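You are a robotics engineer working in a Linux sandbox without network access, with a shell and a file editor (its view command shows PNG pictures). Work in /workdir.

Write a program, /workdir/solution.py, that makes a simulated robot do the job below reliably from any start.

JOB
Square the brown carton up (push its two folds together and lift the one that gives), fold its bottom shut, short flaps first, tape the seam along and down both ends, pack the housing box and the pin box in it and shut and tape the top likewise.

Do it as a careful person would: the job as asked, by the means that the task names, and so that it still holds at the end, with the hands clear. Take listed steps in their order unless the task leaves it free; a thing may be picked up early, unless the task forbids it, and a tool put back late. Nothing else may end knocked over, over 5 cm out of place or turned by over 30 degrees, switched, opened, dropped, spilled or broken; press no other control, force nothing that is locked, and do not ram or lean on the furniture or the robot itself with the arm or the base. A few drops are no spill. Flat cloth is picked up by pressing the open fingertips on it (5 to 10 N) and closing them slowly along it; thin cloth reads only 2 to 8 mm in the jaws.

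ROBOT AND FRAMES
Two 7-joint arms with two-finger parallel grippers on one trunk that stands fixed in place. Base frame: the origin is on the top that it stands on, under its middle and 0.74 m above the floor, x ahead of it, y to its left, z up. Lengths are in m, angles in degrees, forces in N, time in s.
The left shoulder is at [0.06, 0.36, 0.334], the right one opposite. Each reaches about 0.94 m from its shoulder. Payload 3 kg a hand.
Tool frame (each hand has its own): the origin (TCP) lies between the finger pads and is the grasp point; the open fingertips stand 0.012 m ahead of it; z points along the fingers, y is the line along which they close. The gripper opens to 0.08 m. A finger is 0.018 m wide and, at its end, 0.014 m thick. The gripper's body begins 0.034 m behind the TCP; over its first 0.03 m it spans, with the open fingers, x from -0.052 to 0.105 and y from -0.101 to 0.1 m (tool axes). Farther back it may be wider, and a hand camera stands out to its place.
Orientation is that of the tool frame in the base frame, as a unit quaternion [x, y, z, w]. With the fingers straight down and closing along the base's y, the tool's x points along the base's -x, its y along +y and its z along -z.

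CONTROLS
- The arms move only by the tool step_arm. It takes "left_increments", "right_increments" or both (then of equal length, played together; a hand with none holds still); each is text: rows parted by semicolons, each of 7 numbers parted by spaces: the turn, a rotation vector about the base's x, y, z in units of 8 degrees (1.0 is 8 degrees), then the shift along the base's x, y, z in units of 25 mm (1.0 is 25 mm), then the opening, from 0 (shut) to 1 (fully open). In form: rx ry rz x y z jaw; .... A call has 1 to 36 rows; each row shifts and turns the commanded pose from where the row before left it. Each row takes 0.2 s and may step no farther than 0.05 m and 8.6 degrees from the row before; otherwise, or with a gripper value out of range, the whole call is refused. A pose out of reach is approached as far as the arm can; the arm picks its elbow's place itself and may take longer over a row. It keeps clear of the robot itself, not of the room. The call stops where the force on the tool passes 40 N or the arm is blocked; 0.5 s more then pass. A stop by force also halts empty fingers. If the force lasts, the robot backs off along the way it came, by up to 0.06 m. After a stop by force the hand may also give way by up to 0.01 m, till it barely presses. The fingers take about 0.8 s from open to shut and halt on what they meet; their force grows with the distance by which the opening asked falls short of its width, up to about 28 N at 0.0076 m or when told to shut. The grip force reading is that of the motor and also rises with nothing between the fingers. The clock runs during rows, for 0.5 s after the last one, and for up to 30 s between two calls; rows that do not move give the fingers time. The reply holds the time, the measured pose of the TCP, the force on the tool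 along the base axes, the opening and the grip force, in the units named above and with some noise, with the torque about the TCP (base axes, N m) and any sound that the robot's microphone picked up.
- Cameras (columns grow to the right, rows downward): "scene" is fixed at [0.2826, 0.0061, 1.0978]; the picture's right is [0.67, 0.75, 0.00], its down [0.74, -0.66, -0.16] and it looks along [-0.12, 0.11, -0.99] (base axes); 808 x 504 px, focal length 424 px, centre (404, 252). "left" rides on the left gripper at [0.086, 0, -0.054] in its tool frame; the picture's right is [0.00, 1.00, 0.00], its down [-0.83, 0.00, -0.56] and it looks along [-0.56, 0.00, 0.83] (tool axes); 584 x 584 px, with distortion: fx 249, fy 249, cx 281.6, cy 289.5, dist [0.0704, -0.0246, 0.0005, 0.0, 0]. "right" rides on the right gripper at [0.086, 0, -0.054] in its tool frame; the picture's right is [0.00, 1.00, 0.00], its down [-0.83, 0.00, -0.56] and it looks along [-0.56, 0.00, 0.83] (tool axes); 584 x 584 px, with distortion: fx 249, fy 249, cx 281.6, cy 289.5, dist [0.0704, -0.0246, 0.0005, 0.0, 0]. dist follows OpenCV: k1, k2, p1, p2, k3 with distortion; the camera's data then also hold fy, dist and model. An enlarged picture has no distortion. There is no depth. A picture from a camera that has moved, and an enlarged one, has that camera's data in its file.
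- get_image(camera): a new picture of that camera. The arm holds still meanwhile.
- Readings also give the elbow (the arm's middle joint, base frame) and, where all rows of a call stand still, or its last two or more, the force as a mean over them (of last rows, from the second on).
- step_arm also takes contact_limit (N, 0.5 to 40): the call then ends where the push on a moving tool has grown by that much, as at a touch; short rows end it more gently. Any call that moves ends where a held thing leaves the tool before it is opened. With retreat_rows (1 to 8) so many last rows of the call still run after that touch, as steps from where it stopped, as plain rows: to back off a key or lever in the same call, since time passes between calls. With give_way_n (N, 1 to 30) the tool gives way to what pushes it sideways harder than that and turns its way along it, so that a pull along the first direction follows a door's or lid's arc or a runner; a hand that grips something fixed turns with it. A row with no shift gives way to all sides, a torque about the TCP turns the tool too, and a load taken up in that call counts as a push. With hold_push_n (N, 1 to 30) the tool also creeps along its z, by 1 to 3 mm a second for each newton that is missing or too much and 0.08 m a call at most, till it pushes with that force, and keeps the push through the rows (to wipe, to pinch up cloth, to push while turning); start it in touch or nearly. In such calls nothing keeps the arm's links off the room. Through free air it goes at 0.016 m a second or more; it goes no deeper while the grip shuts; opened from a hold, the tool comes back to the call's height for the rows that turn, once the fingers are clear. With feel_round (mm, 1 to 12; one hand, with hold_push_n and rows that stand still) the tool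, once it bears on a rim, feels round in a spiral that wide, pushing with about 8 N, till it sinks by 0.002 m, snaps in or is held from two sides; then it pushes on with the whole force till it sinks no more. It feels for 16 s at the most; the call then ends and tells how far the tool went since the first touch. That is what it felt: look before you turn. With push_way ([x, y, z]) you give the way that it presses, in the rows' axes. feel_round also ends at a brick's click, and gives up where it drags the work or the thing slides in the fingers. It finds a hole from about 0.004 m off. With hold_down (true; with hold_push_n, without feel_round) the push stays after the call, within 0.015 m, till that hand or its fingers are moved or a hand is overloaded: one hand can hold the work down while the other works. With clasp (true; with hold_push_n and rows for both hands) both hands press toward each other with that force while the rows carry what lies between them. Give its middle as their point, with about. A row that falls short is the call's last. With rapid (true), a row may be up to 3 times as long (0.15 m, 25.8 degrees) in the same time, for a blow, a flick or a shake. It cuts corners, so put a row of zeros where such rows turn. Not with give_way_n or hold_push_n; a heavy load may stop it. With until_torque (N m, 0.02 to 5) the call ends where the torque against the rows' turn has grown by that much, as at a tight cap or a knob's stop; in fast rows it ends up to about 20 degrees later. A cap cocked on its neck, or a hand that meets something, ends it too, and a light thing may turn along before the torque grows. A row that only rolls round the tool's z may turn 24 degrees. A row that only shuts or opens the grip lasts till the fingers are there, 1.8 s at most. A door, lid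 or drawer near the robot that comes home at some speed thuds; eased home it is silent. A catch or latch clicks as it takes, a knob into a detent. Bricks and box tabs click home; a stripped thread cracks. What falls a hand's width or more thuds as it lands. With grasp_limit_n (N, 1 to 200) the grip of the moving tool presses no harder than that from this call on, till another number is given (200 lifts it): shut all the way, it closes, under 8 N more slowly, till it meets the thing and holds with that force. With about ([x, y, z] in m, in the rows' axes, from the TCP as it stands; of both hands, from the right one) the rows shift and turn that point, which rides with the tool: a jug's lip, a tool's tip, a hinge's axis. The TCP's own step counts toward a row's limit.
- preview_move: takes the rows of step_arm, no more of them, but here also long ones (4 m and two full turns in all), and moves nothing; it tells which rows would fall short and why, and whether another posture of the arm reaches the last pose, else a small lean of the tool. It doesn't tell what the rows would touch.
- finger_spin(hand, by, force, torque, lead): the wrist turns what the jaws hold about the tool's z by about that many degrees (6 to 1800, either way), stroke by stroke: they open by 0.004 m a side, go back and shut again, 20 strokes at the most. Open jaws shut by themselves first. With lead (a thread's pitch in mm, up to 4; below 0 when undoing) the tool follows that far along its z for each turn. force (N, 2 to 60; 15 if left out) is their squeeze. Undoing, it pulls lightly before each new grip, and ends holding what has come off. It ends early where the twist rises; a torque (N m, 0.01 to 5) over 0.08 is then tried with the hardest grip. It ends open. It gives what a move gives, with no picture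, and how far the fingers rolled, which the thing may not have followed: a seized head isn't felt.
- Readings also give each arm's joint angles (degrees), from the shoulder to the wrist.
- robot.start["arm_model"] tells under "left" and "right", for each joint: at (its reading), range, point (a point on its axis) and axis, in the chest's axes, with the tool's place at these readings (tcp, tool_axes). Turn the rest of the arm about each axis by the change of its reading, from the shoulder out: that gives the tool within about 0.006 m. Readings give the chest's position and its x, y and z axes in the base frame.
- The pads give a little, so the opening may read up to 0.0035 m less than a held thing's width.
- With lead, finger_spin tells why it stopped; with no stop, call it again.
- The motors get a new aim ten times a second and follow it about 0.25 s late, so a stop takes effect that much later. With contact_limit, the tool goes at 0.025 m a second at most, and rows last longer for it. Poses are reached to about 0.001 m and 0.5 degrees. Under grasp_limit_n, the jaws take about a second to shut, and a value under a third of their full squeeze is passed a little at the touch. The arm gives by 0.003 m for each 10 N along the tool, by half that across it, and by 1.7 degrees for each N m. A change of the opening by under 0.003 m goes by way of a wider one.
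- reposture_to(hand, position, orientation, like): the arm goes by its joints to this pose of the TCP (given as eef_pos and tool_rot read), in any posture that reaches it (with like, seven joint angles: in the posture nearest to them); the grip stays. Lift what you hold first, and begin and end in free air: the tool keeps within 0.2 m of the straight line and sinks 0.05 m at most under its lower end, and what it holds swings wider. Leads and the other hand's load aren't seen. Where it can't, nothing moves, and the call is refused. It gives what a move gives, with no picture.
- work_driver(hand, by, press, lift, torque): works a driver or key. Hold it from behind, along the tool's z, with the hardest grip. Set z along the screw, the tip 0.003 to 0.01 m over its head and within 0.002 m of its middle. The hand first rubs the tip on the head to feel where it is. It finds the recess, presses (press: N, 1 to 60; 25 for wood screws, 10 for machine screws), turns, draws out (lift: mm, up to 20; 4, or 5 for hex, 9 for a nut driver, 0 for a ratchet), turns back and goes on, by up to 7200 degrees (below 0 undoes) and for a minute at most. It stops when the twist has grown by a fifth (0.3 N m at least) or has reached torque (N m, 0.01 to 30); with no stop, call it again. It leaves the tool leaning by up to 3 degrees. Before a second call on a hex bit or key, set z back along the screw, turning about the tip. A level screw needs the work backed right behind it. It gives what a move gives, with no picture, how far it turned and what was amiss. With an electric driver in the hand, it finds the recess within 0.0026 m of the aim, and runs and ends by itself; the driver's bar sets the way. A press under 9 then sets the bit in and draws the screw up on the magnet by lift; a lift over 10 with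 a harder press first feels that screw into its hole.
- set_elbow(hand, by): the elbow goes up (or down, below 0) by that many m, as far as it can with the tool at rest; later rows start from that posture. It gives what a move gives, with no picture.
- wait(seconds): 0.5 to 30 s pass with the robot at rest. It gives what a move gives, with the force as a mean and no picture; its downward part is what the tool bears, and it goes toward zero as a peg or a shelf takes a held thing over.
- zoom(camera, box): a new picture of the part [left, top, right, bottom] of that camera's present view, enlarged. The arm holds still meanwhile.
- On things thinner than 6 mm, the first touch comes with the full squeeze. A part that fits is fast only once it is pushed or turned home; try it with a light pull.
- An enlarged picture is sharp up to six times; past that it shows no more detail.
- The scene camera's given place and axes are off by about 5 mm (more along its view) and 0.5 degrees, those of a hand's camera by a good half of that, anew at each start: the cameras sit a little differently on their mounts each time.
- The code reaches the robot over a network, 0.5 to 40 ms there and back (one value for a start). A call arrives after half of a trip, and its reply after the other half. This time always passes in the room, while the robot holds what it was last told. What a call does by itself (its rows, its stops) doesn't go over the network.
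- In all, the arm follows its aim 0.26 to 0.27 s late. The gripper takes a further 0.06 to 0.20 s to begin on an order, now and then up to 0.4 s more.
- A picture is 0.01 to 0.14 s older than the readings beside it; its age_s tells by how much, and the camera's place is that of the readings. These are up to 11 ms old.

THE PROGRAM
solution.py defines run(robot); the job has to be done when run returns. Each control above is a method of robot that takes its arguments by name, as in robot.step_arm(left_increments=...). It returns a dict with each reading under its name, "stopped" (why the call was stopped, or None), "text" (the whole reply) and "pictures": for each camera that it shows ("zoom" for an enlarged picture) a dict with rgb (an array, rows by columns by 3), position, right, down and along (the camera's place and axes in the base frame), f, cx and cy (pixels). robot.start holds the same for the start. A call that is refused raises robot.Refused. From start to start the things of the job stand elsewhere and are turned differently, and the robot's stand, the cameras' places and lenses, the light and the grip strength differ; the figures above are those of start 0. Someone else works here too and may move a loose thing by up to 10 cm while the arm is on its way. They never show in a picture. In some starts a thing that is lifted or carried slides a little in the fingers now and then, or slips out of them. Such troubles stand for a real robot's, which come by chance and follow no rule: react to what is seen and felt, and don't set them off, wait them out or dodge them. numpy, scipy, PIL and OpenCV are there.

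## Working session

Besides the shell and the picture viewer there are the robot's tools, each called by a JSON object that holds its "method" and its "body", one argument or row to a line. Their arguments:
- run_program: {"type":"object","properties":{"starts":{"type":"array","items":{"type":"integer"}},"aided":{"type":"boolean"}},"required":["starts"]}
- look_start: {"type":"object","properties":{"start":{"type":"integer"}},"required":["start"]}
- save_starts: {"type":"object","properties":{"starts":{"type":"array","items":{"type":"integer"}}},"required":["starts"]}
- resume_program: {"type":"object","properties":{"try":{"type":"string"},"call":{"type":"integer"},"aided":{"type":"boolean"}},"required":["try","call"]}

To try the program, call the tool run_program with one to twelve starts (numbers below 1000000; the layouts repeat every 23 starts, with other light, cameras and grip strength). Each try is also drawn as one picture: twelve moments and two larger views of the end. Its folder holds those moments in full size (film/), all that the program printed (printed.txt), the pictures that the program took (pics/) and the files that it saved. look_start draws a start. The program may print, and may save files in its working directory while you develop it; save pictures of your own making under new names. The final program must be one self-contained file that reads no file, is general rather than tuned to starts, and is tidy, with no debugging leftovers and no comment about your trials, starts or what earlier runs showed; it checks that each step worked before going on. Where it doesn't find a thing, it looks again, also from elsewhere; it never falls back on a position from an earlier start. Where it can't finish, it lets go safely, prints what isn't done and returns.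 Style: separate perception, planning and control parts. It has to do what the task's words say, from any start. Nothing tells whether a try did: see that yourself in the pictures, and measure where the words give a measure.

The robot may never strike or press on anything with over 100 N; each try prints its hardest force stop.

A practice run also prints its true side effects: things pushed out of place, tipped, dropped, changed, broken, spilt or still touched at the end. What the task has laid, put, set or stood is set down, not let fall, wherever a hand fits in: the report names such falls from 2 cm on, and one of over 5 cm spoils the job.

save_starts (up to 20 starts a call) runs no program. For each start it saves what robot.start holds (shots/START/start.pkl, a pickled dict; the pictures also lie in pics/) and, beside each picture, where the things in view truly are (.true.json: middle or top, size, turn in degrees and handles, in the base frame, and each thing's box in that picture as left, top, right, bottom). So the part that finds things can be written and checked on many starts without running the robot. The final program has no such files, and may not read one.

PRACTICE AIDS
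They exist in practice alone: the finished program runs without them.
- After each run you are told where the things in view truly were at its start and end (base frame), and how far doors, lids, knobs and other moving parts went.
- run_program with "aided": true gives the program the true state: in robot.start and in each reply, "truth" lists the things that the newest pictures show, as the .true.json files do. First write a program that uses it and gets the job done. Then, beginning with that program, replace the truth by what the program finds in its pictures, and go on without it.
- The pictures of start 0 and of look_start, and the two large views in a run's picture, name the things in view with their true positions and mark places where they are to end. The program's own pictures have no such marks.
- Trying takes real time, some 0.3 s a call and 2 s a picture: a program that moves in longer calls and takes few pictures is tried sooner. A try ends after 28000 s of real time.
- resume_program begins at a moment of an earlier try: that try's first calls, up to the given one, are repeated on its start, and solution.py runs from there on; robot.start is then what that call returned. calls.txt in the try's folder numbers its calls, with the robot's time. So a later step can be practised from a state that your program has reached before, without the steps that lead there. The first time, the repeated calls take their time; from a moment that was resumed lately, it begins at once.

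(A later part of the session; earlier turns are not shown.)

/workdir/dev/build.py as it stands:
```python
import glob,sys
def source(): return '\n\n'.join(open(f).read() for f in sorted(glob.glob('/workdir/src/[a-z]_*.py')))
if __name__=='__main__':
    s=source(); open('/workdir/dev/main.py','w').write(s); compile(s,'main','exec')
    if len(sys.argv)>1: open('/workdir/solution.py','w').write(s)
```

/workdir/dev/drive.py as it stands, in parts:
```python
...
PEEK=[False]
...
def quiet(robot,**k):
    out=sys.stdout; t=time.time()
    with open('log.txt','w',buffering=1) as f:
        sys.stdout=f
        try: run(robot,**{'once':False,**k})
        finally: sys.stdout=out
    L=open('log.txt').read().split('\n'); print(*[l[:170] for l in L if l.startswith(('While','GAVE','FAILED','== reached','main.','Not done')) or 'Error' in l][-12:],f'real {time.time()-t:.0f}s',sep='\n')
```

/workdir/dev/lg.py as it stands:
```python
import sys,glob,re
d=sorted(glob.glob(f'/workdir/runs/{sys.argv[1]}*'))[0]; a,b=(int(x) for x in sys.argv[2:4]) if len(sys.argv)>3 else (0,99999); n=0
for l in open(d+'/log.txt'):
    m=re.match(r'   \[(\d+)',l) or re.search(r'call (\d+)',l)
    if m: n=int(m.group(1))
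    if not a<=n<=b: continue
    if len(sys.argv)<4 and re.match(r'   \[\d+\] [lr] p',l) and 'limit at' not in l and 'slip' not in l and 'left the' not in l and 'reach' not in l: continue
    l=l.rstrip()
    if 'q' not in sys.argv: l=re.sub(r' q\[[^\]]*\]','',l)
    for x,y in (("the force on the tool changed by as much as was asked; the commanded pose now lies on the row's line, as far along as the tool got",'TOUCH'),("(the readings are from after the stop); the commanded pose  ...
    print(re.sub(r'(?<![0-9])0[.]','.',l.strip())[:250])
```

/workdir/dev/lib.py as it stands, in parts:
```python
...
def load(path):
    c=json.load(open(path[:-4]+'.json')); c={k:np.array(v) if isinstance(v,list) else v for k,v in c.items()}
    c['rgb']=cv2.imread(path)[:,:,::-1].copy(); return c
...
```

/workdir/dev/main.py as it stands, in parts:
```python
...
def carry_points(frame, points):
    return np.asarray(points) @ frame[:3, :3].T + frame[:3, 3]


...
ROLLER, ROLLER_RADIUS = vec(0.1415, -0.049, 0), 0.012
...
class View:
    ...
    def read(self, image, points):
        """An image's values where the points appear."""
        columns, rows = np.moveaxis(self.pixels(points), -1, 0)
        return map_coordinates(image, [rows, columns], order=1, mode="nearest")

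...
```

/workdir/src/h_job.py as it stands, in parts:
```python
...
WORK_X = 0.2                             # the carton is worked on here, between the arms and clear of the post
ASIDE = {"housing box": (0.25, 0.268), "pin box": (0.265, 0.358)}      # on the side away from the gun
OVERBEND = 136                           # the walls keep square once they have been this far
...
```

```bash
cd /workdir; grep -n "^==" runs/077_start1/log.txt; python3 dev/lg.py 077_start1 255 345 | cut -c1-230; python3 - <<'E'
import json
print(json.dumps(json.load(open('shots/1/'+[f for f in __import__('os').listdir('shots/1') if f.endswith('true.json')][0])),indent=0)[:100]) if 0 else None
E
ls shots/1 shots/1/pics
```

```text
1:== 0 look the table over call 0 t 0
3:== 1 set the boxes aside call 20 t 34
31:== 2 square the carton up call 54 t 106
81:== 3 stand it bottom up call 140 t 291
91:== 4 fold the bottom's short flaps call 162 t 338
137:== 5 fold the bottom's long flaps call 234 t 478
153:== 6 tape the bottom call 261 t 536
406:== 7 turn the carton upright call 725 t 1593
424:== 8 pack the boxes call 762 t 1668
[255] r p[.1098,.0116,.2908] F[.5,-.5,.3] o.0002
[256] r p[.1105,.0115,.2852] F[-.6,.3,.6] o.0002 {lim: 2} stopped in row 8 (right hand): TOUCH
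[257] r p[.1987,.006,.2058] F[.9,1.9,5.4] o.0002 {lim: 25}
[258] r p[.1985,.0057,.2053] F[.1,1.7,5.6] o.0002 {lim: 25}
[259] r p[.1654,.0082,.3147] F[-.1,.3,.0] o.0002
[261|pic22] fit_carton [.192,-.004,-3.171,-2.22,94.725,94.839,47.204,46.798] a.98 v1.00 |
== 6 tape the bottom call 261 t 536
[263|pic23] fit_carton [.193,-.004,-3.125,-2.208,94.666,94.792,47.563,46.404] a.98 v1.00 |
[266] r p[.1927,-.0036,.3148] F[-.4,.2,-.7] o.0799
[267] r p[.1923,-.0048,.2559] F[.6,.4,-.3] o.0799 {lim: 10}
[268] r p[.1921,-.0048,.2416] F[-1.2,-.7,1.1] o.0799 {lim: 2.5} stopped in row 9 (right hand): TOUCH
[269] r p[.1927,-.004,.2378] F[.4,.1,3.9] o.0799 {push: 5}
[270] r p[.1894,.0237,.2361] F[.5,-.9,2.5] o.0799 {push: 5}
[271] r p[.1895,.0232,.3048] F[.1,.4,.5] o.0799
[273|pic24] fit_carton [.192,.027,-1.272,-1.874,94.645,94.792,46.353,45.433] a.99 v1.00 |
[275] r p[.1871,-.0528,.2807] F[.9,-.2,-.2] o.0599
[276] r p[.1878,-.052,.2141] F[.5,-.3,8.0] o.0594 {lim: 30}
[277] r p[.1876,-.0521,.2032] F[.6,-3.2,16.9] o.0591 {push: 18,'hold_down': True}
[278] r p[.1875,-.0521,.2036] F[2.1,-.7,9.4] o.0592 {push: 9.0,'hold_down': True}
[279] r p[.1874,-.0521,.2034] F[1.4,-1.0,9.1] rp
[280] r p[.1874,-.0521,.2034] F[1.1,-.5,9.0] rp
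[281|pic25] find_gun [.086,.536,190.757] a.95 v.91 |
[283] r p[.1873,-.0521,.2034] F[.7,.1,10.2] rp
[284] r p[.1873,-.0521,.2034] F[.2,-.6,8.9] rp
[285] r p[.1873,-.0521,.2034] F[-.3,-.2,8.4] rp
[286] l p[.1271,.559,.075] F[.6,1.2,.1] o.0604 r p[.1873,-.0521,.2034] F[.9,.4,9.5] o.0597
[287] l p[.1276,.5588,.0299] F[.1,-.4,1.3] o.0604 r p[.1873,-.0521,.2034] F[1.0,.6,9.2] o.0597 {lim: 6}
[288] l p[.1276,.5589,.0299] F[-.6,1.2,2.9] o.0219 r p[.1873,-.0521,.2034] F[.4,-.6,10.6] o.0597
[289] l p[.1271,.5582,.0751] F[.3,-1.0,-4.4] o.0219 r p[.1873,-.0521,.2034] F[-.2,-.9,9.2] o.0597
[290] r p[.1873,-.0521,.2034] F[.2,.1,8.4] rp
[291] r p[.1878,-.0521,.2034] F[.7,-.1,10.4] rp
[292] r p[.1874,-.0521,.2034] F[1.1,-.4,10.0] rp
[293] r p[.1874,-.0521,.2034] F[1.8,-1.2,10.3] rp
[294] r p[.1875,-.0521,.2034] F[.0,.8,9.1] rp
[295] l p[.1995,.3231,.2477] F[-.6,.2,-4.8] o.0219 r p[.1877,-.0521,.2034] F[-.1,.9,8.8] o.0598
[296] r p[.1874,-.052,.2032] F[.4,-3.3,17.9] o.0598 {push: 18,'hold_down': True}
[297] l p[.1997,.3115,.2477] F[-.4,1.2,-3.2] o.0219 r p[.1874,-.052,.2032] F[.8,-3.2,16.1] o.0598 {lim: 3} stopped in row 8 (left hand): TOUCH
[298] l p[.1995,.3098,.2479] F[.6,6.9,-3.2] o.0219 r p[.1873,-.052,.2032] F[1.2,-3.9,16.8] o.0598 {push: 7}
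[299] l p[.1993,.2945,.3224] F[-.3,-.4,-4.0] o.0223 r p[.1873,-.052,.2032] F[.1,-2.4,17.4] o.0598 {push: 7} heard: rip,rip
[300] l p[.1988,.2622,.3528] F[.3,-.6,-3.7] o.0221 r p[.1873,-.052,.2032] F[.0,-2.7,17.6] o.0598
[301] l p[.1986,.2624,.3464] F[.1,.2,.7] o.0218 r p[.1873,-.0519,.2032] F[.2,-2.6,17.3] o.0598 {push: 8} heard: rip
[302] l p[.198,.222,.3512] F[-.4,1.2,5.8] o.0223 r p[.1873,-.0519,.2032] F[-.5,-4.0,16.2] o.0598 {push: 8} heard: rip
[303] r p[.1882,-.0529,.2094] F[-.5,.2,-.3] o.06
[306] l p[.1983,.2218,.3511] F[.5,-.3,5.0] o.0224 {push: 8}
[307] l p[.195,.0664,.3849] F[.5,1.9,6.3] o.0229 {push: 8} heard: rip,rip
[308] l p[.1909,-.0946,.3795] F[.6,-1.0,1.0] o.0216 {push: 8} heard: snap
[309] l p[.1878,-.1953,.3523] F[-.4,-.8,2.2] o.0216 {push: 8}
[320] r p[.1382,.1129,.2357] F[.4,-.2,.3] o.0
[321] r p[.1387,.1127,.2112] F[-.4,-.7,-.6] o.0 {lim: 30}
[322] r p[.1374,.1132,.2032] F[.1,-5.4,16.5] o.0 {push: 18,'hold_down': True}
[323] l p[.1874,-.1954,.35] F[-.5,-1.0,6.7] o.0216 r p[.1374,.1132,.2031] F[.1,-5.8,17.9] o.0 {push: 8}
[324] l p[.1875,-.2204,.3428] F[-.4,.3,6.4] o.022 r p[.1374,.1133,.2031] F[-.1,-6.1,17.8] o.0 {push: 8}
[325] l p[.1873,-.237,.3256] F[-.2,-.4,-4.0] o.0219 r p[.1375,.1138,.2032] F[-1.2,-3.5,17.7] o.0
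[326] l p[.1874,-.2287,.3255] F[-.1,-.9,-3.3] o.0219 r p[.1379,.1142,.2032] F[.7,-1.9,16.3] o.0 {push: 6}
[327] l p[.1873,-.2233,.2689] F[-.7,-4.9,-3.0] o.0219 r p[.1382,.1152,.203] F[.6,1.5,18.4] o.0 {push: 6}
[328] l p[.1875,-.2223,.2682] F[-.6,-3.8,-3.7] o.0221 r p[.1382,.1152,.203] F[.3,2.2,18.7] o.0 {push: 6}
[329] l p[.1885,-.1911,.2956] F[.0,-2.5,-1.8] o.0221 r p[.1382,.1152,.203] F[.8,1.3,18.2] o.0 {push: 6}
While trying to tape the bottom: the tape was not cut.
[330] l p[.1894,-.201,.3066] F[.4,-.4,-3.6] o.0221 r p[.1381,.1151,.203] F[1.0,1.1,18.6] o.0
[331] r p[.139,.1124,.2666] F[-.6,-.4,.8] o.0
[339] l p[.2877,-.2012,.4351] F[.2,.3,-3.9] o.0221
[339] plan left .26 [-88,14,36,159,140,-22,-2]
shots/1:
pics
start.pkl

shots/1/pics:
000_left.json
000_left.png
000_left.true.json
000_right.json
000_right.png
000_right.true.json
000_scene.json
000_scene.png
000_scene.true.json
```

```bash
cd /workdir; cat dev/d2.sh; cat dev/dry.py; nproc; free -g | head -2
```

```text
cd /workdir; python3 dev/build.py; cd dev; export OMP_NUM_THREADS=1 OPENBLAS_NUM_THREADS=1
(python3 dry.py $1 $3 > /tmp/a.txt 2>&1 & python3 dry.py $2 $3 > /tmp/b.txt 2>&1; wait); cat /tmp/a.txt /tmp/b.txt
"""kinematic dry run"""
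import main,pickle,sys,traceback,inspect
from sc import *
LOG=[]; PATHS=[]
def caller():
    return '/'.join(f.function for f in inspect.stack(0)[2:9][::-1] if f.filename.endswith('main.py') and f.function not in('attempt','go','shift','begin','approach','view_from'))
class Bot:
    Refused=KeyError
    def __init__(s,k): s.start=pickle.load(open(f'/workdir/shots/{k}/start.pkl','rb'))
class FRig(Rig):
    def tool(s,arm): return tool_pose(arm,s.room.joints[arm])
    def force(s,arm):
        c=caller()
        if 'square_up' in c: return vec(0,arm*22,0)
        return vec(0,0,4)
    def opening(s,arm):
        c=caller(); return 0.053 if 'box' in c else 0.022 if 'gun' in c else 0.013
    def view(s,arm=None): return None
    def _swing(s,arm,goal,most): s.room.joints[arm]=np.array(goal,float); return True
    def feel(s,arm,by,**k): s.shift(arm,np.array(by)*0.55); return True
    def bear(s,arm,d,f,way=None,**k):
        if k.get('hold_down'): s.shift(arm,-Z*0.006)
        if way: s.play({arm:way})
    def play(s,ways,**k):
        for arm,way in ways.items():
            T=[s.tool(arm)]
            for a,b in zip(way,way[1:]):
                sh,sp=difference(a,b); T.append(pose(T[-1][:3,3]+sh,turn(sp,1)@T[-1][:3,:3]))
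            if len(T)<2: continue
            P,e=follow(arm,s.room.joints[arm][None],subdivide(T,*FINE)); P=P[0]
            g=s.room.clearance(arm,P,('table',*s.room.blocks)).min() if len(ways)==1 else 1
            if e[0]>0.005 or joint_margin(P).min()<2 or g<0: LOG.append(f'!{caller()} err{e[0]:.3f} jm{joint_margin(P).min():.0f} gap{g:.3f}')
            s.room.joints[arm]=P[-1]; PATHS.append(P)
        return False
def truth(k):
    T=layout(k); side=1 if T['housing box']['centre'][1]<0 else -1
    F={n:fr(T[n]) for n in BOX_SIZE}
    import json,os
    G=json.load(open('/workdir/dev/layouts.json'))[str(k)]
    F[GUN]=flat_pose(*G['gun']); F[CARTON]=flat_pose(*G['flat'])
    return side,F,G.get('leaf')
def leafblock(x,y,yaw): return [Block.around(flat_pose(x,y,yaw+90)@pose((-0.0965,0,0),turn(Y,28)),cuboid((-0.008,-0.25,0),(0.05,0.25,0.3)))]
def dry(k,upto=99,first=0):
    side,F,lf=truth(k); main.Rig=FRig; job=Job(Bot(k)); b=job.bench
    def survey():
        for arm in ARM_NAME: b.overviews(arm)
        for n,f in F.items(): b.put(n,f)
        if lf: job.room.blocks['leaflet']=leafblock(*lf)
        b.side=side
    b.survey=survey; once=[1]
    def pick_out(name,*a):
        if name==CARTON and abs(b.frames[name][1,3])<0.05 and once: once.pop(); b.put(name,b.frames[name]@flat_pose(0.01,-0.01*side,yaw_of(F[CARTON])+3))
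        return True
    b.pick_out=pick_out
    main.fit_tube=lambda v,f,s,o:Match(vec(*f[:2,3],yaw_of(f),o),1,1)
    main.fit_carton=lambda v,g,d:(g,Match(0,1,1))
    main.seam_taped=main.end_taped=lambda *a:True; job.rig.listen=lambda:'snap'
    main.find_box=lambda v,c,size,floor:(lambda f:Match(vec(*f[:2,3],yaw_of(f)),1,1))(b.frames['housing box' if c=='blue' else 'pin box'])
    def pt(*a):
        p=PT(*a)
        if 'bring' not in caller() and 'rating' not in caller(): LOG.append('plan %.2f'%(p.score if p else -9)+f' x{a[2].x:.3f} g{p.gun.score:.2f} h{p.holder.score:.2f} b{p.backstop.score:.2f} '+(' | '.join(parts(replace(a[0],loads={a[1]:gun_load(a[3]),-a[1]:NO_LOAD}),m,o,(CARTON,)) for m,o in((a[1],p.gun),(-a[1],p.holder),(-a[1],p.backstop))) if p.score<0.45 else ''))
        return p
    main.plan_taping=pt
    main.print=lambda *a,**k:LOG.append('plan %.2f'%a[1]) if str(a[0])=='plan' else None
    def ranked(room,arm,found):
        r=RK(room,arm,found)
        if not r or r[0].score<0.3:
            o=r[0] if r else max(found,key=lambda o:o.score,default=None)
            LOG.append(f'{caller()} {o.score:.2f} '+parts(room,arm,o,('table',CARTON)) if o else caller()+' none')
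        return r
    main.ranked=ranked; LOG.clear(); t=time.time()
    for i,(name,step) in enumerate(job.steps()[:upto]):
        n=len(LOG)
        try: step()
        except Trouble as e: LOG.append(f'FAIL {i} {name}: {e}'); break
    print(f'== {k} side {side} {time.time()-t:.0f}s',*dict.fromkeys(LOG),sep='\n   ',flush=True)
    return job
RK=main.ranked; PT=main.plan_taping
if __name__=='__main__':
    for k in sys.argv[1].split(','): dry(int(k),int(sys.argv[2]) if len(sys.argv)>2 else 99)
    pickle.dump(np.vstack(PATHS),open(f'/tmp/paths_{sys.argv[1]}.pkl','wb'))
2
               total        used        free      shared  buff/cache   available
Mem:               3           0           3           0           0           3
```

```bash
cd /workdir; sed -i 's/"pin box": (0.265, 0.358)/"pin box": (0.265, 0.367)/' src/h_job.py; sh dev/d2.sh 1,4 15,13 | cut -c1-250
cat > solution.py <<'E'
import sys; sys.path.insert(0,'/workdir/dev'); import drive
def run(robot):
    if robot.start['time_s']>0:
        drive.PEEK[0]=True; drive.quiet(robot,verbose=True,resume=(77,6),until=7,once=True)
    else: drive.quiet(robot,verbose=True)
E
grep -n "glob.glob" dev/drive.py | head -3; ls -d runs/077*
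```

```text
== 1 side 1 38s
   !square_up/raise_walls err0.000 jm26 gap-0.005
   !square_up/raise_walls err0.000 jm20 gap-0.005
   plan 0.56 x0.190 g0.59 h1.48 b0.52 
   pack_boxes/carry_box/reach_box 0.29 jm:13.415 dex:0.079 other:0.009 housing box:0.032 pin box:-0.008 carton:0.012
   pack_boxes/carry_box/reach_box 0.29 jm:13.415 dex:0.077 other:0.009 pin box:-0.000 carton:0.012
   plan 0.83 x0.205 g0.78 h1.48 b1.42 
== 4 side -1 25s
   park_boxes/carry_box/reach_box 0.28 jm:11.800 dex:0.085 base:0.009 other:0.013 pin box:-0.008
   park_boxes/carry_box/reach_box 0.28 jm:11.800 dex:0.085 base:0.008 other:0.010 pin box:-0.000
   square_up/draw_flat_carton/align_flat_carton/begin_both/paired 0.20 jm:3.261 dex:0.058 post:0.025 other:-0.039
   !square_up/raise_walls err0.000 jm26 gap-0.005
   !square_up/raise_walls err0.000 jm20 gap-0.005
   plan 0.95 x0.205 g0.94 h0.90 b1.48 
   pack_boxes/carry_box/reach_box 0.29 jm:13.415 dex:0.079 other:0.009 housing box:0.032 pin box:-0.008 carton:0.012
   pack_boxes/carry_box/reach_box 0.29 jm:13.415 dex:0.077 other:0.009 pin box:-0.000 carton:0.012
   plan 0.51 x0.190 g0.74 h0.47 b1.48 
== 15 side -1 37s
   !square_up/raise_walls err0.000 jm26 gap-0.005
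   !square_up/raise_walls err0.000 jm20 gap-0.005
   plan 0.85 x0.205 g0.81 h0.90 b1.48 
   pack_boxes/carry_box/reach_box 0.29 jm:13.415 dex:0.079 other:0.009 housing box:0.032 pin box:-0.008 carton:0.012
   pack_boxes/carry_box/reach_box 0.29 jm:13.415 dex:0.077 other:0.009 pin box:-0.000 carton:0.012
   plan 0.39 x0.180 g0.36 h0.36 b1.48 jm:15.855 dex:0.076 base:0.017 self:0.013 other:-0.050 pin box:0.023 leaflet:0.011 | jm:8.104 dex:0.027 carton:0.023 | jm:24.195 dex:0.165
== 13 side -1 39s
   !square_up/raise_walls err0.000 jm26 gap-0.005
   !square_up/raise_walls err0.000 jm20 gap-0.005
   plan 0.75 x0.205 g0.71 h0.97 b1.48 
   tape/take_gun/free_gun 0.25 jm:5.174 dex:0.064 base:0.006 tape gun:0.001
   tape/take_gun 0.22 jm:6.339 dex:0.016 base:0.007 tape gun:-0.030
   !tape/take_gun err0.006 jm4 gap0.005
   tape/return_gun 0.22 jm:6.339 dex:0.016 base:0.007 leaflet:0.015
   !tape/return_gun/set_down err0.005 jm6 gap0.007
   !tape/return_gun err0.005 jm4 gap0.005
   pack_boxes/carry_box/reach_box 0.29 jm:13.415 dex:0.079 other:0.009 housing box:0.032 pin box:-0.008 carton:0.012
   pack_boxes/carry_box/reach_box 0.29 jm:13.415 dex:0.077 other:0.009 pin box:-0.000 carton:0.012
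   plan 0.17 x0.180 g0.14 h0.36 b1.48 jm:15.855 dex:0.076 base:0.017 self:0.013 other:-0.050 pin box:0.023 leaflet:0.002 | jm:8.104 dex:0.027 carton:0.023 | jm:24.195 dex:0.165
72:        k,n,job=pickle.load(open(glob.glob(f'/workdir/runs/{resume[0]:03d}_*/state_{resume[1]}.pkl')[0],'rb')); P=Proxy(robot,n,verbose); job.rig.robot=P
88:    k,_,job=pickle.load(open(glob.glob(f'/workdir/runs/{tr:03d}_*/state_{stage}.pkl')[0],'rb')); P=Proxy(robot,n,verbose); job.rig.robot=P; job.rig._note(robot.start); JOB[0]=job
runs/077_start1
runs/077_start15
runs/077_start4
runs/077_start6
```

```bash
cd /workdir; python3 - <<'E'
s=open('dev/drive.py').read()
s=s.replace("glob.glob(f'/workdir/runs/{resume[0]:03d}_*/state_{resume[1]}.pkl')[0]","f'/workdir/runs/{resume[0]}/state_{resume[1]}.pkl'")
s=s.replace("glob.glob(f'/workdir/runs/{tr:03d}_*/state_{stage}.pkl')[0]","f'/workdir/runs/{tr}/state_{stage}.pkl'")
open('dev/drive.py','w').write(s)
E
sed -i "s/resume=(77,6)/resume=('077_start1',6)/" solution.py; cat solution.py
```

```text
import sys; sys.path.insert(0,'/workdir/dev'); import drive
def run(robot):
    if robot.start['time_s']>0:
        drive.PEEK[0]=True; drive.quiet(robot,verbose=True,resume=('077_start1',6),until=7,once=True)
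    else: drive.quiet(robot,verbose=True)
```

{"method": "resume_program", "body": {
  "try": "077_start1",
  "call": 261,
  "aided": true
}}

```text
start 1: the program ran to its end; ended at 698 s after 111 calls; force stops 0; side effects: dp carton back bottom is still touched; dp gun is still touched; picture: runs/078_start1/film.png
truly, at the start (base frame, m): housing box middle [0.193, -0.101, 0.015], turned 100.0 degrees; brown carton inside top [0.16, 0.115, 0.089], turned 90.0 degrees; pin box middle [0.004, -0.161, 0.02], turned -43.0 degrees; brown carton back bottom flap middle [0.209, 0.285, 0.012], turned to 0.0 degrees (shut 90.0, open 0.0)
truly, at the end (base frame, m): brown carton middle [0.279, 0.034, 0.136], turned 94.0 degrees; brown carton inside top [0.192, 0.028, 0.181], turned 94.0 degrees; pin box middle [0.265, -0.358, 0.02], turned 0.0 degrees; brown carton right bottom flap middle [0.186, 0.11, 0.18], turned to 94.1 degrees (shut 90.0, open 0.0); red tape gun middle [0.191, -0.147, 0.274], turned 91.0 degrees; brown carton back bottom flap middle [0.148, 0.032, 0.187], turned to 90.4 degrees (shut 90.0, open 0.0); brown carton right wall middle [0.185, 0.153, 0.136], turned to 87.8 degrees (shut 90.0, open 0.0); brown carton back wall middle [0.105, 0.029, 0.136], turned to 92.2 degrees (shut 90.0, open 0.0); brown carton front bottom flap middle [0.236, 0.031, 0.187], turned to 90.3 degrees (shut 90.0, open 0.0); brown carton right top flap middle [0.185, 0.153, 0.046], turned to 0.0 degrees (shut 90.0, open 0.0); brown carton left bottom flap middle [0.199, -0.047, 0.18], turned to 94.9 degrees (shut 90.0, open 0.0); brown carton front top flap middle [0.279, 0.034, 0.043], turned to 0.4 degrees (shut 90.0, open 0.0);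 leaflet middle [-0.279, 0.2, 0.133], turned 90.0 degrees
truly, parts that move: brown carton back bottom flap turns from 90 (shut) to 0 (open) degrees: 0 at the start, -1.4 to 90.4 on the way, 90.4 at the end; brown carton left bottom flap turns from 90 (shut) to 0 (open) degrees: 0 at the start, 0 to 164.4 on the way, 94.9 at the end; brown carton front bottom flap turns from 90 (shut) to 0 (open) degrees: 0 at the start, -1.3 to 90.4 on the way, 90.3 at the end; brown carton left wall turns from 90 (shut) to 0 (open) degrees: 2 at the start, 2 to 135 on the way, 87.7 at the end; brown carton left top flap turns from 90 (shut) to 0 (open) degrees: 0 at the start, 0 to 0 on the way, 0 at the end; brown carton front top flap turns from 90 (shut) to 0 (open) degrees: 0 at the start, 0 to 4 on the way, 0.4 at the end; brown carton back wall turns from 90 (shut) to 0 (open) degrees: 178 at the start, 45 to 178 on the way, 92.2 at the end; brown carton back top flap turns from 90 (shut) to 0 (open) degrees: 0 at the start, 0 to 3.6 on the way, 2.6 at the end
FAILED   File "/workdir/dev/drive.py", line 80, in run
main.Trouble: the tape was not cut
real 187s
```

```bash
cd /workdir; python3 dev/lg.py 078_start1 285 400 | cut -c1-200 | grep -v " rp$" | head -60; cat > dev/pk.py <<'E'
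import sys,glob,pickle
sys.path.insert(0,'/workdir/dev')
from main import *
np.set_printoptions(precision=4,suppress=True,linewidth=200)
for f in sorted(glob.glob(f'/workdir/runs/{sys.argv[1]}/peek_*.pkl')):
    G,T,c=pickle.load(open(f,'rb'))
    g=T.get('red tape gun')
    print(f[-8:-4],'nom',G[:3,3],'ax x',G[:3,0],'z',G[:3,2],'roller',carry_points(G,ROLLER)); print('    ',g)
    print('    ',{k.replace('brown carton',''):(v.get('centre',v.get('top')),v.get('yaw')) for k,v in T.items() if 'wall' in k or k=='brown carton' or 'inside' in k})
E
python3 dev/pk.py 078_start1 | cut -c1-330
```

```text
[286] l p[.1262,.5591,.0749] F[-.2,.9,.6] o.0602 r p[.1901,-.0512,.2033] F[1.0,.1,11.2] o.0593
[287] l p[.128,.5588,.0303] F[-.5,.7,1.2] o.0602 r p[.1901,-.0512,.2033] F[-.6,-.1,9.8] o.0593 {lim: 6}
[288] l p[.1279,.559,.0303] F[-.8,.2,-.2] o.0219 r p[.1901,-.0513,.2033] F[1.3,.5,11.3] o.0593
[289] l p[.1277,.5586,.074] F[.4,-.5,-2.7] o.0219 r p[.1901,-.0513,.2033] F[-.2,.3,10.9] o.0594
[295] l p[.193,.3238,.2469] F[-.1,-.1,-4.1] o.0219 r p[.1896,-.0512,.2033] F[.8,-1.4,11.5] o.0596
[298] l p[.1921,.314,.2474] F[-.2,1.5,-5.0] o.0219 r p[.1896,-.0512,.2033] F[.0,-.9,12.0] o.0596 {lim: 3} stopped in row 8 (left hand): TOUCH
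[301] l p[.1925,.3122,.2476] F[.6,5.5,-4.6] o.0219 r p[.1896,-.0513,.2033] F[-.2,-1.4,11.9] o.0596 {push: 7}
[304] l p[.1929,.296,.3218] F[.7,.4,-4.3] o.0223 r p[.1902,-.0513,.2033] F[-.3,-2.1,11.0] o.0596 {push: 7} heard: rip,rip
[307] l p[.1924,.2643,.3527] F[.4,.2,-4.3] o.0221 r p[.1903,-.0513,.2033] F[-.7,-2.3,11.1] o.0596
[310] l p[.1922,.2645,.3469] F[-.1,.4,1.7] o.0219 r p[.1903,-.0513,.2033] F[-.6,-1.1,11.3] o.0599 {push: 8} heard: rip
[313] l p[.1929,.2235,.3515] F[.8,1.5,5.3] o.0223 r p[.1903,-.0513,.2033] F[-.1,-1.8,10.6] o.0599 {push: 8} heard: rip
[316] r p[.191,-.0522,.2116] F[.6,.5,.5] o.0599
[321] l p[.1931,.2231,.3515] F[.0,.4,4.6] o.0223 {push: 8}
[324] l p[.1929,.0689,.3855] F[.2,.8,8.0] o.023 {push: 8} heard: rip,rip,rip,rip
[327] l p[.193,-.0917,.3799] F[-.4,.8,1.1] o.0217 {push: 8} heard: rip,rip,rip
[330] l p[.193,-.1933,.3535] F[.5,-.4,.4] o.0217 {push: 8} heard: rip,rip,rip
[340] r p[.1369,.1123,.2361] F[.5,-.6,-.2] o.0
[343] r p[.1363,.1123,.2111] F[-.8,.5,.9] o.0 {lim: 30}
[346] r p[.1361,.1126,.2033] F[.2,-6.0,15.8] o.0 {push: 16.5}
[349] r p[.1361,.1126,.2034] F[1.0,-6.7,12.0] o.0 {push: 11,'hold_down': True}
[352] l p[.1927,-.1933,.3526] F[-.7,-.4,2.6] o.0217 r p[.1361,.1127,.2034] F[.5,-4.8,11.8] o.0 {push: 8}
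[355] l p[.1925,-.2183,.3467] F[.0,.3,-4.2] o.0217 r p[.1361,.113,.2034] F[-.2,-2.9,11.1] o.0 {push: 8}
[358] l p[.1927,-.2353,.3308] F[1.6,.2,-4.4] o.0217 r p[.1361,.1131,.2034] F[-.4,-3.2,11.0] o.0
[361] l p[.1925,-.2271,.3305] F[-.2,-1.3,-3.9] o.0217 r p[.1363,.1135,.2033] F[.5,.0,11.1] o.0 {push: 6}
[364] l p[.1925,-.2226,.2744] F[.4,-3.6,-3.7] o.0218 r p[.136,.1143,.2033] F[1.2,4.7,9.8] o.0 {push: 6}
[367] l p[.1929,-.2206,.2742] F[.1,-4.9,-4.3] o.0218 r p[.136,.1145,.2034] F[-.9,5.5,8.4] o.0 {push: 6}
[370] l p[.1929,-.1856,.3015] F[1.2,-4.9,-1.0] o.0218 r p[.1359,.1145,.2032] F[-.3,4.9,12.5] o.0 {push: 6}
FAILED   File "/workdir/dev/drive.py",line 80,in run
if once: steps[i][1]()
~~~~~~~~~~~^^
File "/workdir/dev/main.py",line 1729,in tape
self.run_tape(plan)
~~~~~~~~~~~~~^^^^^^
File "/workdir/dev/main.py",line 1779,in run_tape
raise Trouble("the tape was not cut")
main.Trouble: the tape was not cut

0297 nom [0.1918 0.3036 0.204 ] ax x [ 0.     -0.6894 -0.7244] z [ 0.9999  0.0086 -0.0082] roller [0.1924 0.1706 0.1352]
     {'name': 'red tape gun', 'centre': [0.191, 0.305, 0.202], 'size': [0.307, 0.125, 0.058], 'yaw': -90.0, 'tilt': 91, 'foot_top_z': [0.048, 0.357], 'handles': [[0.192, 0.357, 0.282]]}
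     {'': ([0.274, 0.022, 0.136], 90.0), ' inside': ([0.187, 0.022, 0.181], 90.0), ' left wall': ([0.187, -0.096, 0.136], None), ' back wall': ([0.1, 0.029, 0.136], None), ' right wall': ([0.187, 0.147, 0.136], None)}
0300 nom [0.1909 0.2939 0.2044] ax x [ 0.0001 -0.6875 -0.7262] z [ 0.9999  0.0089 -0.0082] roller [0.1915 0.1611 0.1353]
     {'name': 'red tape gun', 'centre': [0.19, 0.295, 0.202], 'size': [0.307, 0.125, 0.058], 'yaw': -90.0, 'tilt': 91, 'foot_top_z': [0.047, 0.357], 'handles': [[0.191, 0.347, 0.282]]}
     {'': ([0.274, 0.022, 0.136], 90.0), ' inside': ([0.187, 0.022, 0.181], 90.0), ' left wall': ([0.187, -0.096, 0.136], None), ' back wall': ([0.1, 0.029, 0.136], None), ' right wall': ([0.187, 0.147, 0.136], None)}
0303 nom [0.1913 0.2928 0.2043] ax x [-0.0016 -0.6771 -0.7359] z [ 1.      0.0057 -0.0074] roller [0.1915 0.1609 0.1334]
     {'name': 'red tape gun', 'centre': [0.191, 0.294, 0.202], 'size': [0.307, 0.125, 0.058], 'yaw': -91.0, 'tilt': 91, 'foot_top_z': [0.047, 0.358], 'handles': [[0.192, 0.345, 0.283]]}
     {'': ([0.274, 0.022, 0.136], 90.0), ' inside': ([0.187, 0.022, 0.181], 90.0), ' left wall': ([0.187, -0.096, 0.136], None), ' back wall': ([0.1, 0.029, 0.136], None), ' right wall': ([0.187, 0.147, 0.136], None)}
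0306 nom [0.1917 0.281  0.2768] ax x [-0.0009 -0.5997 -0.8002] z [ 0.9999  0.0092 -0.008 ] roller [0.1922 0.1569 0.193 ]
     {'name': 'red tape gun', 'centre': [0.191, 0.283, 0.275], 'size': [0.307, 0.125, 0.058], 'yaw': -91.0, 'tilt': 91, 'foot_top_z': [0.114, 0.436], 'handles': [[0.192, 0.324, 0.36]]}
     {'': ([0.274, 0.022, 0.136], 90.0), ' inside': ([0.187, 0.022, 0.181], 90.0), ' left wall': ([0.187, -0.096, 0.136], None), ' back wall': ([0.101, 0.029, 0.136], None), ' right wall': ([0.187, 0.147, 0.136], None)}
0309 nom [0.1913 0.2562 0.306 ] ax x [ 0.0026 -0.4731 -0.881 ] z [ 0.9999  0.0135 -0.0042] roller [0.1924 0.1461 0.2045]
     {'name': 'red tape gun', 'centre': [0.191, 0.258, 0.304], 'size': [0.307, 0.125, 0.058], 'yaw': -90.0, 'tilt': 91, 'foot_top_z': [0.139, 0.469], 'handles': [[0.191, 0.287, 0.395]]}
     {'': ([0.274, 0.022, 0.136], 90.0), ' inside': ([0.187, 0.022, 0.181], 90.0), ' left wall': ([0.187, -0.096, 0.136], None), ' back wall': ([0.101, 0.029, 0.136], None), ' right wall': ([0.187, 0.147, 0.136], None)}
0312 nom [0.1909 0.2555 0.3003] ax x [-0.0014 -0.4908 -0.8713] z [ 0.9999  0.0109 -0.0078] roller [0.1914 0.1433 0.2011]
     {'name': 'red tape gun', 'centre': [0.19, 0.257, 0.299], 'size': [0.307, 0.125, 0.058], 'yaw': -91.0, 'tilt': 91, 'foot_top_z': [0.134, 0.463], 'handles': [[0.191, 0.288, 0.388]]}
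     {'': ([0.274, 0.022, 0.136], 90.0), ' inside': ([0.187, 0.022, 0.181], 90.0), ' left wall': ([0.187, -0.096, 0.136], None), ' back wall': ([0.101, 0.029, 0.136], None), ' right wall': ([0.187, 0.147, 0.136], None)}
0315 nom [0.1918 0.217  0.3045] ax x [ 0.0004 -0.4439 -0.8961] z [ 1.      0.0075 -0.0033] roller [0.1923 0.1102 0.1995]
     {'name': 'red tape gun', 'centre': [0.191, 0.218, 0.303], 'size': [0.307, 0.125, 0.058], 'yaw': -90.0, 'tilt': 90, 'foot_top_z': [0.138, 0.468], 'handles': [[0.192, 0.246, 0.394]]}
     {'': ([0.274, 0.022, 0.136], 90.0), ' inside': ([0.187, 0.022, 0.181], 90.0), ' left wall': ([0.187, -0.096, 0.136], None), ' back wall': ([0.101, 0.029, 0.136], None), ' right wall': ([0.187, 0.147, 0.136], None)}
0318 nom [0.1918 0.217  0.3044] ax x [ 0.0004 -0.4439 -0.8961] z [ 1.      0.0075 -0.0033] roller [0.1923 0.1102 0.1994]
     {'name': 'red tape gun', 'centre': [0.191, 0.218, 0.303], 'size': [0.307, 0.125, 0.058], 'yaw': -90.0, 'tilt': 90, 'foot_top_z': [0.138, 0.468], 'handles': [[0.192, 0.246, 0.394]]}
     {'': ([0.274, 0.022, 0.136], 90.0), ' inside': ([0.187, 0.022, 0.181], 90.0), ' left wall': ([0.187, -0.096, 0.136], None), ' back wall': ([0.101, 0.029, 0.136], None), ' right wall': ([0.187, 0.147, 0.136], None)}
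0323 nom [0.192  0.2166 0.3045] ax x [ 0.0001 -0.4426 -0.8967] z [ 1.      0.0063 -0.003 ] roller [0.1924 0.1101 0.1993]
     {'name': 'red tape gun', 'centre': [0.191, 0.218, 0.303], 'size': [0.307, 0.125, 0.058], 'yaw': -91.0, 'tilt': 90, 'foot_top_z': [0.138, 0.468], 'handles': [[0.192, 0.245, 0.394]]}
     {'': ([0.274, 0.022, 0.136], 90.0), ' inside': ([0.187, 0.022, 0.181], 90.0), ' right wall': ([0.187, 0.147, 0.136], None), ' back wall': ([0.101, 0.029, 0.136], None), ' left wall': ([0.187, -0.096, 0.136], None)}
0326 nom [0.1917 0.0849 0.3408] ax x [-0.0015  0.0219 -0.9998] z [ 0.9999  0.0102 -0.0013] roller [0.192  0.039  0.1983]
     {'name': 'red tape gun', 'centre': [0.191, 0.085, 0.34], 'size': [0.307, 0.125, 0.058], 'yaw': -92.0, 'tilt': 90, 'foot_top_z': [0.184, 0.496], 'handles': [[0.192, 0.071, 0.434]]}
     {'': ([0.274, 0.022, 0.136], 90.0), ' inside': ([0.188, 0.022, 0.181], 90.0), ' right wall': ([0.187, 0.147, 0.136], None), ' back wall': ([0.101, 0.029, 0.136], None), ' left wall': ([0.187, -0.096, 0.136], None)}
0329 nom [ 0.1917 -0.0572  0.3473] ax x [-0.0047  0.4724 -0.8814] z [0.9999 0.0102 0.0002] roller [ 0.1914 -0.0336  0.1995]
     {'name': 'red tape gun', 'centre': [0.191, -0.056, 0.349], 'size': [0.307, 0.125, 0.058], 'yaw': 91.0, 'tilt': 90, 'foot_top_z': [0.184, 0.514], 'handles': [[0.192, -0.115, 0.423]]}
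     {'': ([0.275, 0.022, 0.136], 90.0), ' inside': ([0.188, 0.022, 0.181], 90.0), ' back wall': ([0.101, 0.029, 0.136], None), ' right wall': ([0.188, 0.147, 0.137], None)}
0332 nom [ 0.1918 -0.1506  0.333 ] ax x [-0.0031  0.7181 -0.696 ] z [1.     0.0069 0.0027] roller [ 0.1917 -0.083   0.1993]
     {'name': 'red tape gun', 'centre': [0.191, -0.149, 0.335], 'size': [0.307, 0.125, 0.058], 'yaw': 90.0, 'tilt': 90, 'foot_top_z': [0.183, 0.487], 'handles': [[0.192, -0.228, 0.388]]}
     {'': ([0.275, 0.022, 0.136], 90.0), ' inside': ([0.188, 0.022, 0.181], 90.0), ' back wall': ([0.101, 0.029, 0.136], None), ' right wall': ([0.188, 0.147, 0.137], None)}
0342 nom [ 0.192  -0.1505  0.3329] ax x [-0.0005  0.718  -0.696 ] z [1.     0.0058 0.0053] roller [ 0.1923 -0.083   0.1993]
     {'name': 'red tape gun', 'centre': [0.191, -0.149, 0.335], 'size': [0.307, 0.125, 0.058], 'yaw': 90.0, 'tilt': 90, 'foot_top_z': [0.183, 0.487], 'handles': [[0.192, -0.228, 0.388]]}
     {'': ([0.275, 0.022, 0.136], 90.0), ' inside': ([0.188, 0.022, 0.181], 90.0), ' right wall': ([0.188, 0.147, 0.137], None), ' back wall': ([0.101, 0.029, 0.136], None)}
0345 nom [ 0.192  -0.1505  0.3329] ax x [-0.0005  0.718  -0.696 ] z [1.     0.0058 0.0053] roller [ 0.1923 -0.083   0.1993]
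     {'name': 'red tape gun', 'centre': [0.191, -0.149, 0.335], 'size': [0.307, 0.125, 0.058], 'yaw': 90.0, 'tilt': 90, 'foot_top_z': [0.183, 0.487], 'handles': [[0.192, -0.228, 0.388]]}
     {'': ([0.275, 0.022, 0.136], 90.0), ' inside': ([0.188, 0.022, 0.181], 90.0), ' right wall': ([0.188, 0.147, 0.137], None), ' back wall': ([0.101, 0.029, 0.136], None)}
0348 nom [ 0.1917 -0.1505  0.3329] ax x [-0.0042  0.7179 -0.6961] z [0.9999 0.0095 0.0038] roller [ 0.1915 -0.083   0.1993]
     {'name': 'red tape gun', 'centre': [0.191, -0.149, 0.335], 'size': [0.307, 0.125, 0.058], 'yaw': 90.0, 'tilt': 90, 'foot_top_z': [0.183, 0.487], 'handles': [[0.192, -0.228, 0.388]]}
     {'': ([0.274, 0.022, 0.137], 90.0), ' inside': ([0.187, 0.022, 0.181], 90.0), ' right wall': ([0.187, 0.147, 0.136], None), ' back wall': ([0.1, 0.029, 0.136], None)}
0351 nom [ 0.1917 -0.1505  0.333 ] ax x [-0.0031  0.7181 -0.696 ] z [1.     0.0069 0.0027] roller [ 0.1916 -0.0829  0.1993]
     {'name': 'red tape gun', 'centre': [0.191, -0.149, 0.335], 'size': [0.307, 0.125, 0.058], 'yaw': 90.0, 'tilt': 90, 'foot_top_z': [0.183, 0.487], 'handles': [[0.192, -0.228, 0.388]]}
     {'': ([0.274, 0.022, 0.137], 90.0), ' inside': ([0.187, 0.022, 0.181], 90.0), ' right wall': ([0.187, 0.147, 0.136], None), ' back wall': ([0.1, 0.029, 0.136], None)}
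0354 nom [ 0.1915 -0.1504  0.3324] ax x [-0.0011  0.7232 -0.6906] z [1.     0.0075 0.0063] roller [ 0.1918 -0.0819  0.1992]
     {'name': 'red tape gun', 'centre': [0.191, -0.149, 0.334], 'size': [0.307, 0.125, 0.058], 'yaw': 90.0, 'tilt': 90, 'foot_top_z': [0.183, 0.486], 'handles': [[0.191, -0.229, 0.386]]}
     {'': ([0.274, 0.022, 0.136], 90.0), ' inside': ([0.187, 0.022, 0.181], 90.0), ' right wall': ([0.187, 0.147, 0.136], None), ' back wall': ([0.1, 0.029, 0.136], None)}
0357 nom [ 0.1911 -0.1751  0.3271] ax x [-0.0043  0.7327 -0.6805] z [0.9999 0.0107 0.0051] roller [ 0.1911 -0.1048  0.1949]
     {'name': 'red tape gun', 'centre': [0.191, -0.174, 0.329], 'size': [0.307, 0.125, 0.058], 'yaw': 90.0, 'tilt': 90, 'foot_top_z': [0.179, 0.479], 'handles': [[0.191, -0.254, 0.38]]}
     {'': ([0.274, 0.023, 0.137], 90.0), ' inside': ([0.187, 0.023, 0.181], 90.0), ' right wall': ([0.187, 0.148, 0.136], None), ' back wall': ([0.1, 0.029, 0.137], None)}
0360 nom [ 0.1916 -0.1913  0.313 ] ax x [ 0.0003  0.7615 -0.6482] z [0.9999 0.0065 0.0081] roller [ 0.1921 -0.1153  0.184 ]
     {'name': 'red tape gun', 'centre': [0.191, -0.19, 0.315], 'size': [0.307, 0.125, 0.058], 'yaw': 90.0, 'tilt': 90, 'foot_top_z': [0.168, 0.462], 'handles': [[0.191, -0.273, 0.362]]}
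     {'': ([0.274, 0.023, 0.137], 90.0), ' inside': ([0.187, 0.023, 0.181], 90.0), ' right wall': ([0.187, 0.148, 0.136], None), ' back wall': ([0.1, 0.029, 0.137], None)}
0363 nom [ 0.1913 -0.1833  0.3124] ax x [-0.0002  0.7565 -0.654 ] z [0.9999 0.0074 0.0082] roller [ 0.1918 -0.1083  0.1828]
     {'name': 'red tape gun', 'centre': [0.191, -0.182, 0.315], 'size': [0.307, 0.125, 0.058], 'yaw': 90.0, 'tilt': 90, 'foot_top_z': [0.167, 0.462], 'handles': [[0.191, -0.264, 0.363]]}
     {'': ([0.276, 0.026, 0.137], 91.0), ' inside': ([0.189, 0.024, 0.181], 91.0), ' right wall': ([0.186, 0.15, 0.136], None), ' back wall': ([0.102, 0.029, 0.136], None), ' left wall': ([0.192, -0.094, 0.137], None)}
0366 nom [ 0.1913 -0.1789  0.256 ] ax x [-0.0008  0.7514 -0.6598] z [0.9999 0.0083 0.0083] roller [ 0.1918 -0.1049  0.1258]
     {'name': 'red tape gun', 'centre': [0.191, -0.178, 0.258], 'size': [0.307, 0.125, 0.058], 'yaw': 90.0, 'tilt': 90, 'foot_top_z': [0.109, 0.406], 'handles': [[0.191, -0.259, 0.307]]}
     {'': ([0.278, 0.031, 0.137], 93.0), ' inside': ([0.191, 0.027, 0.181], 93.0), ' right wall': ([0.185, 0.152, 0.136], None), ' back wall': ([0.104, 0.029, 0.136], None)}
0369 nom [ 0.1917 -0.177   0.2556] ax x [ 0.0005  0.7493 -0.6622] z [0.9999 0.0076 0.0094] roller [ 0.1924 -0.1034  0.1252]
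     {'name': 'red tape gun', 'centre': [0.191, -0.176, 0.257], 'size': [0.307, 0.125, 0.058], 'yaw': 90.0, 'tilt': 89, 'foot_top_z': [0.108, 0.406], 'handles': [[0.191, -0.257, 0.307]]}
     {'': ([0.279, 0.034, 0.136], 94.0), ' inside': ([0.192, 0.028, 0.181], 94.0), ' right wall': ([0.185, 0.153, 0.136], None), ' back wall': ([0.105, 0.029, 0.136], None)}
0372 nom [ 0.1915 -0.148   0.2725] ax x [-0.0063  0.5583 -0.8296] z [0.9999 0.0122 0.0006] roller [ 0.1911 -0.1097  0.1278]
     {'name': 'red tape gun', 'centre': [0.191, -0.147, 0.274], 'size': [0.307, 0.125, 0.058], 'yaw': 91.0, 'tilt': 90, 'foot_top_z': [0.111, 0.436], 'handles': [[0.192, -0.212, 0.342]]}
     {'': ([0.279, 0.034, 0.136], 94.0), ' inside': ([0.192, 0.028, 0.181], 94.0), ' right wall': ([0.185, 0.153, 0.136], None), ' back wall': ([0.105, 0.029, 0.136], None)}
```

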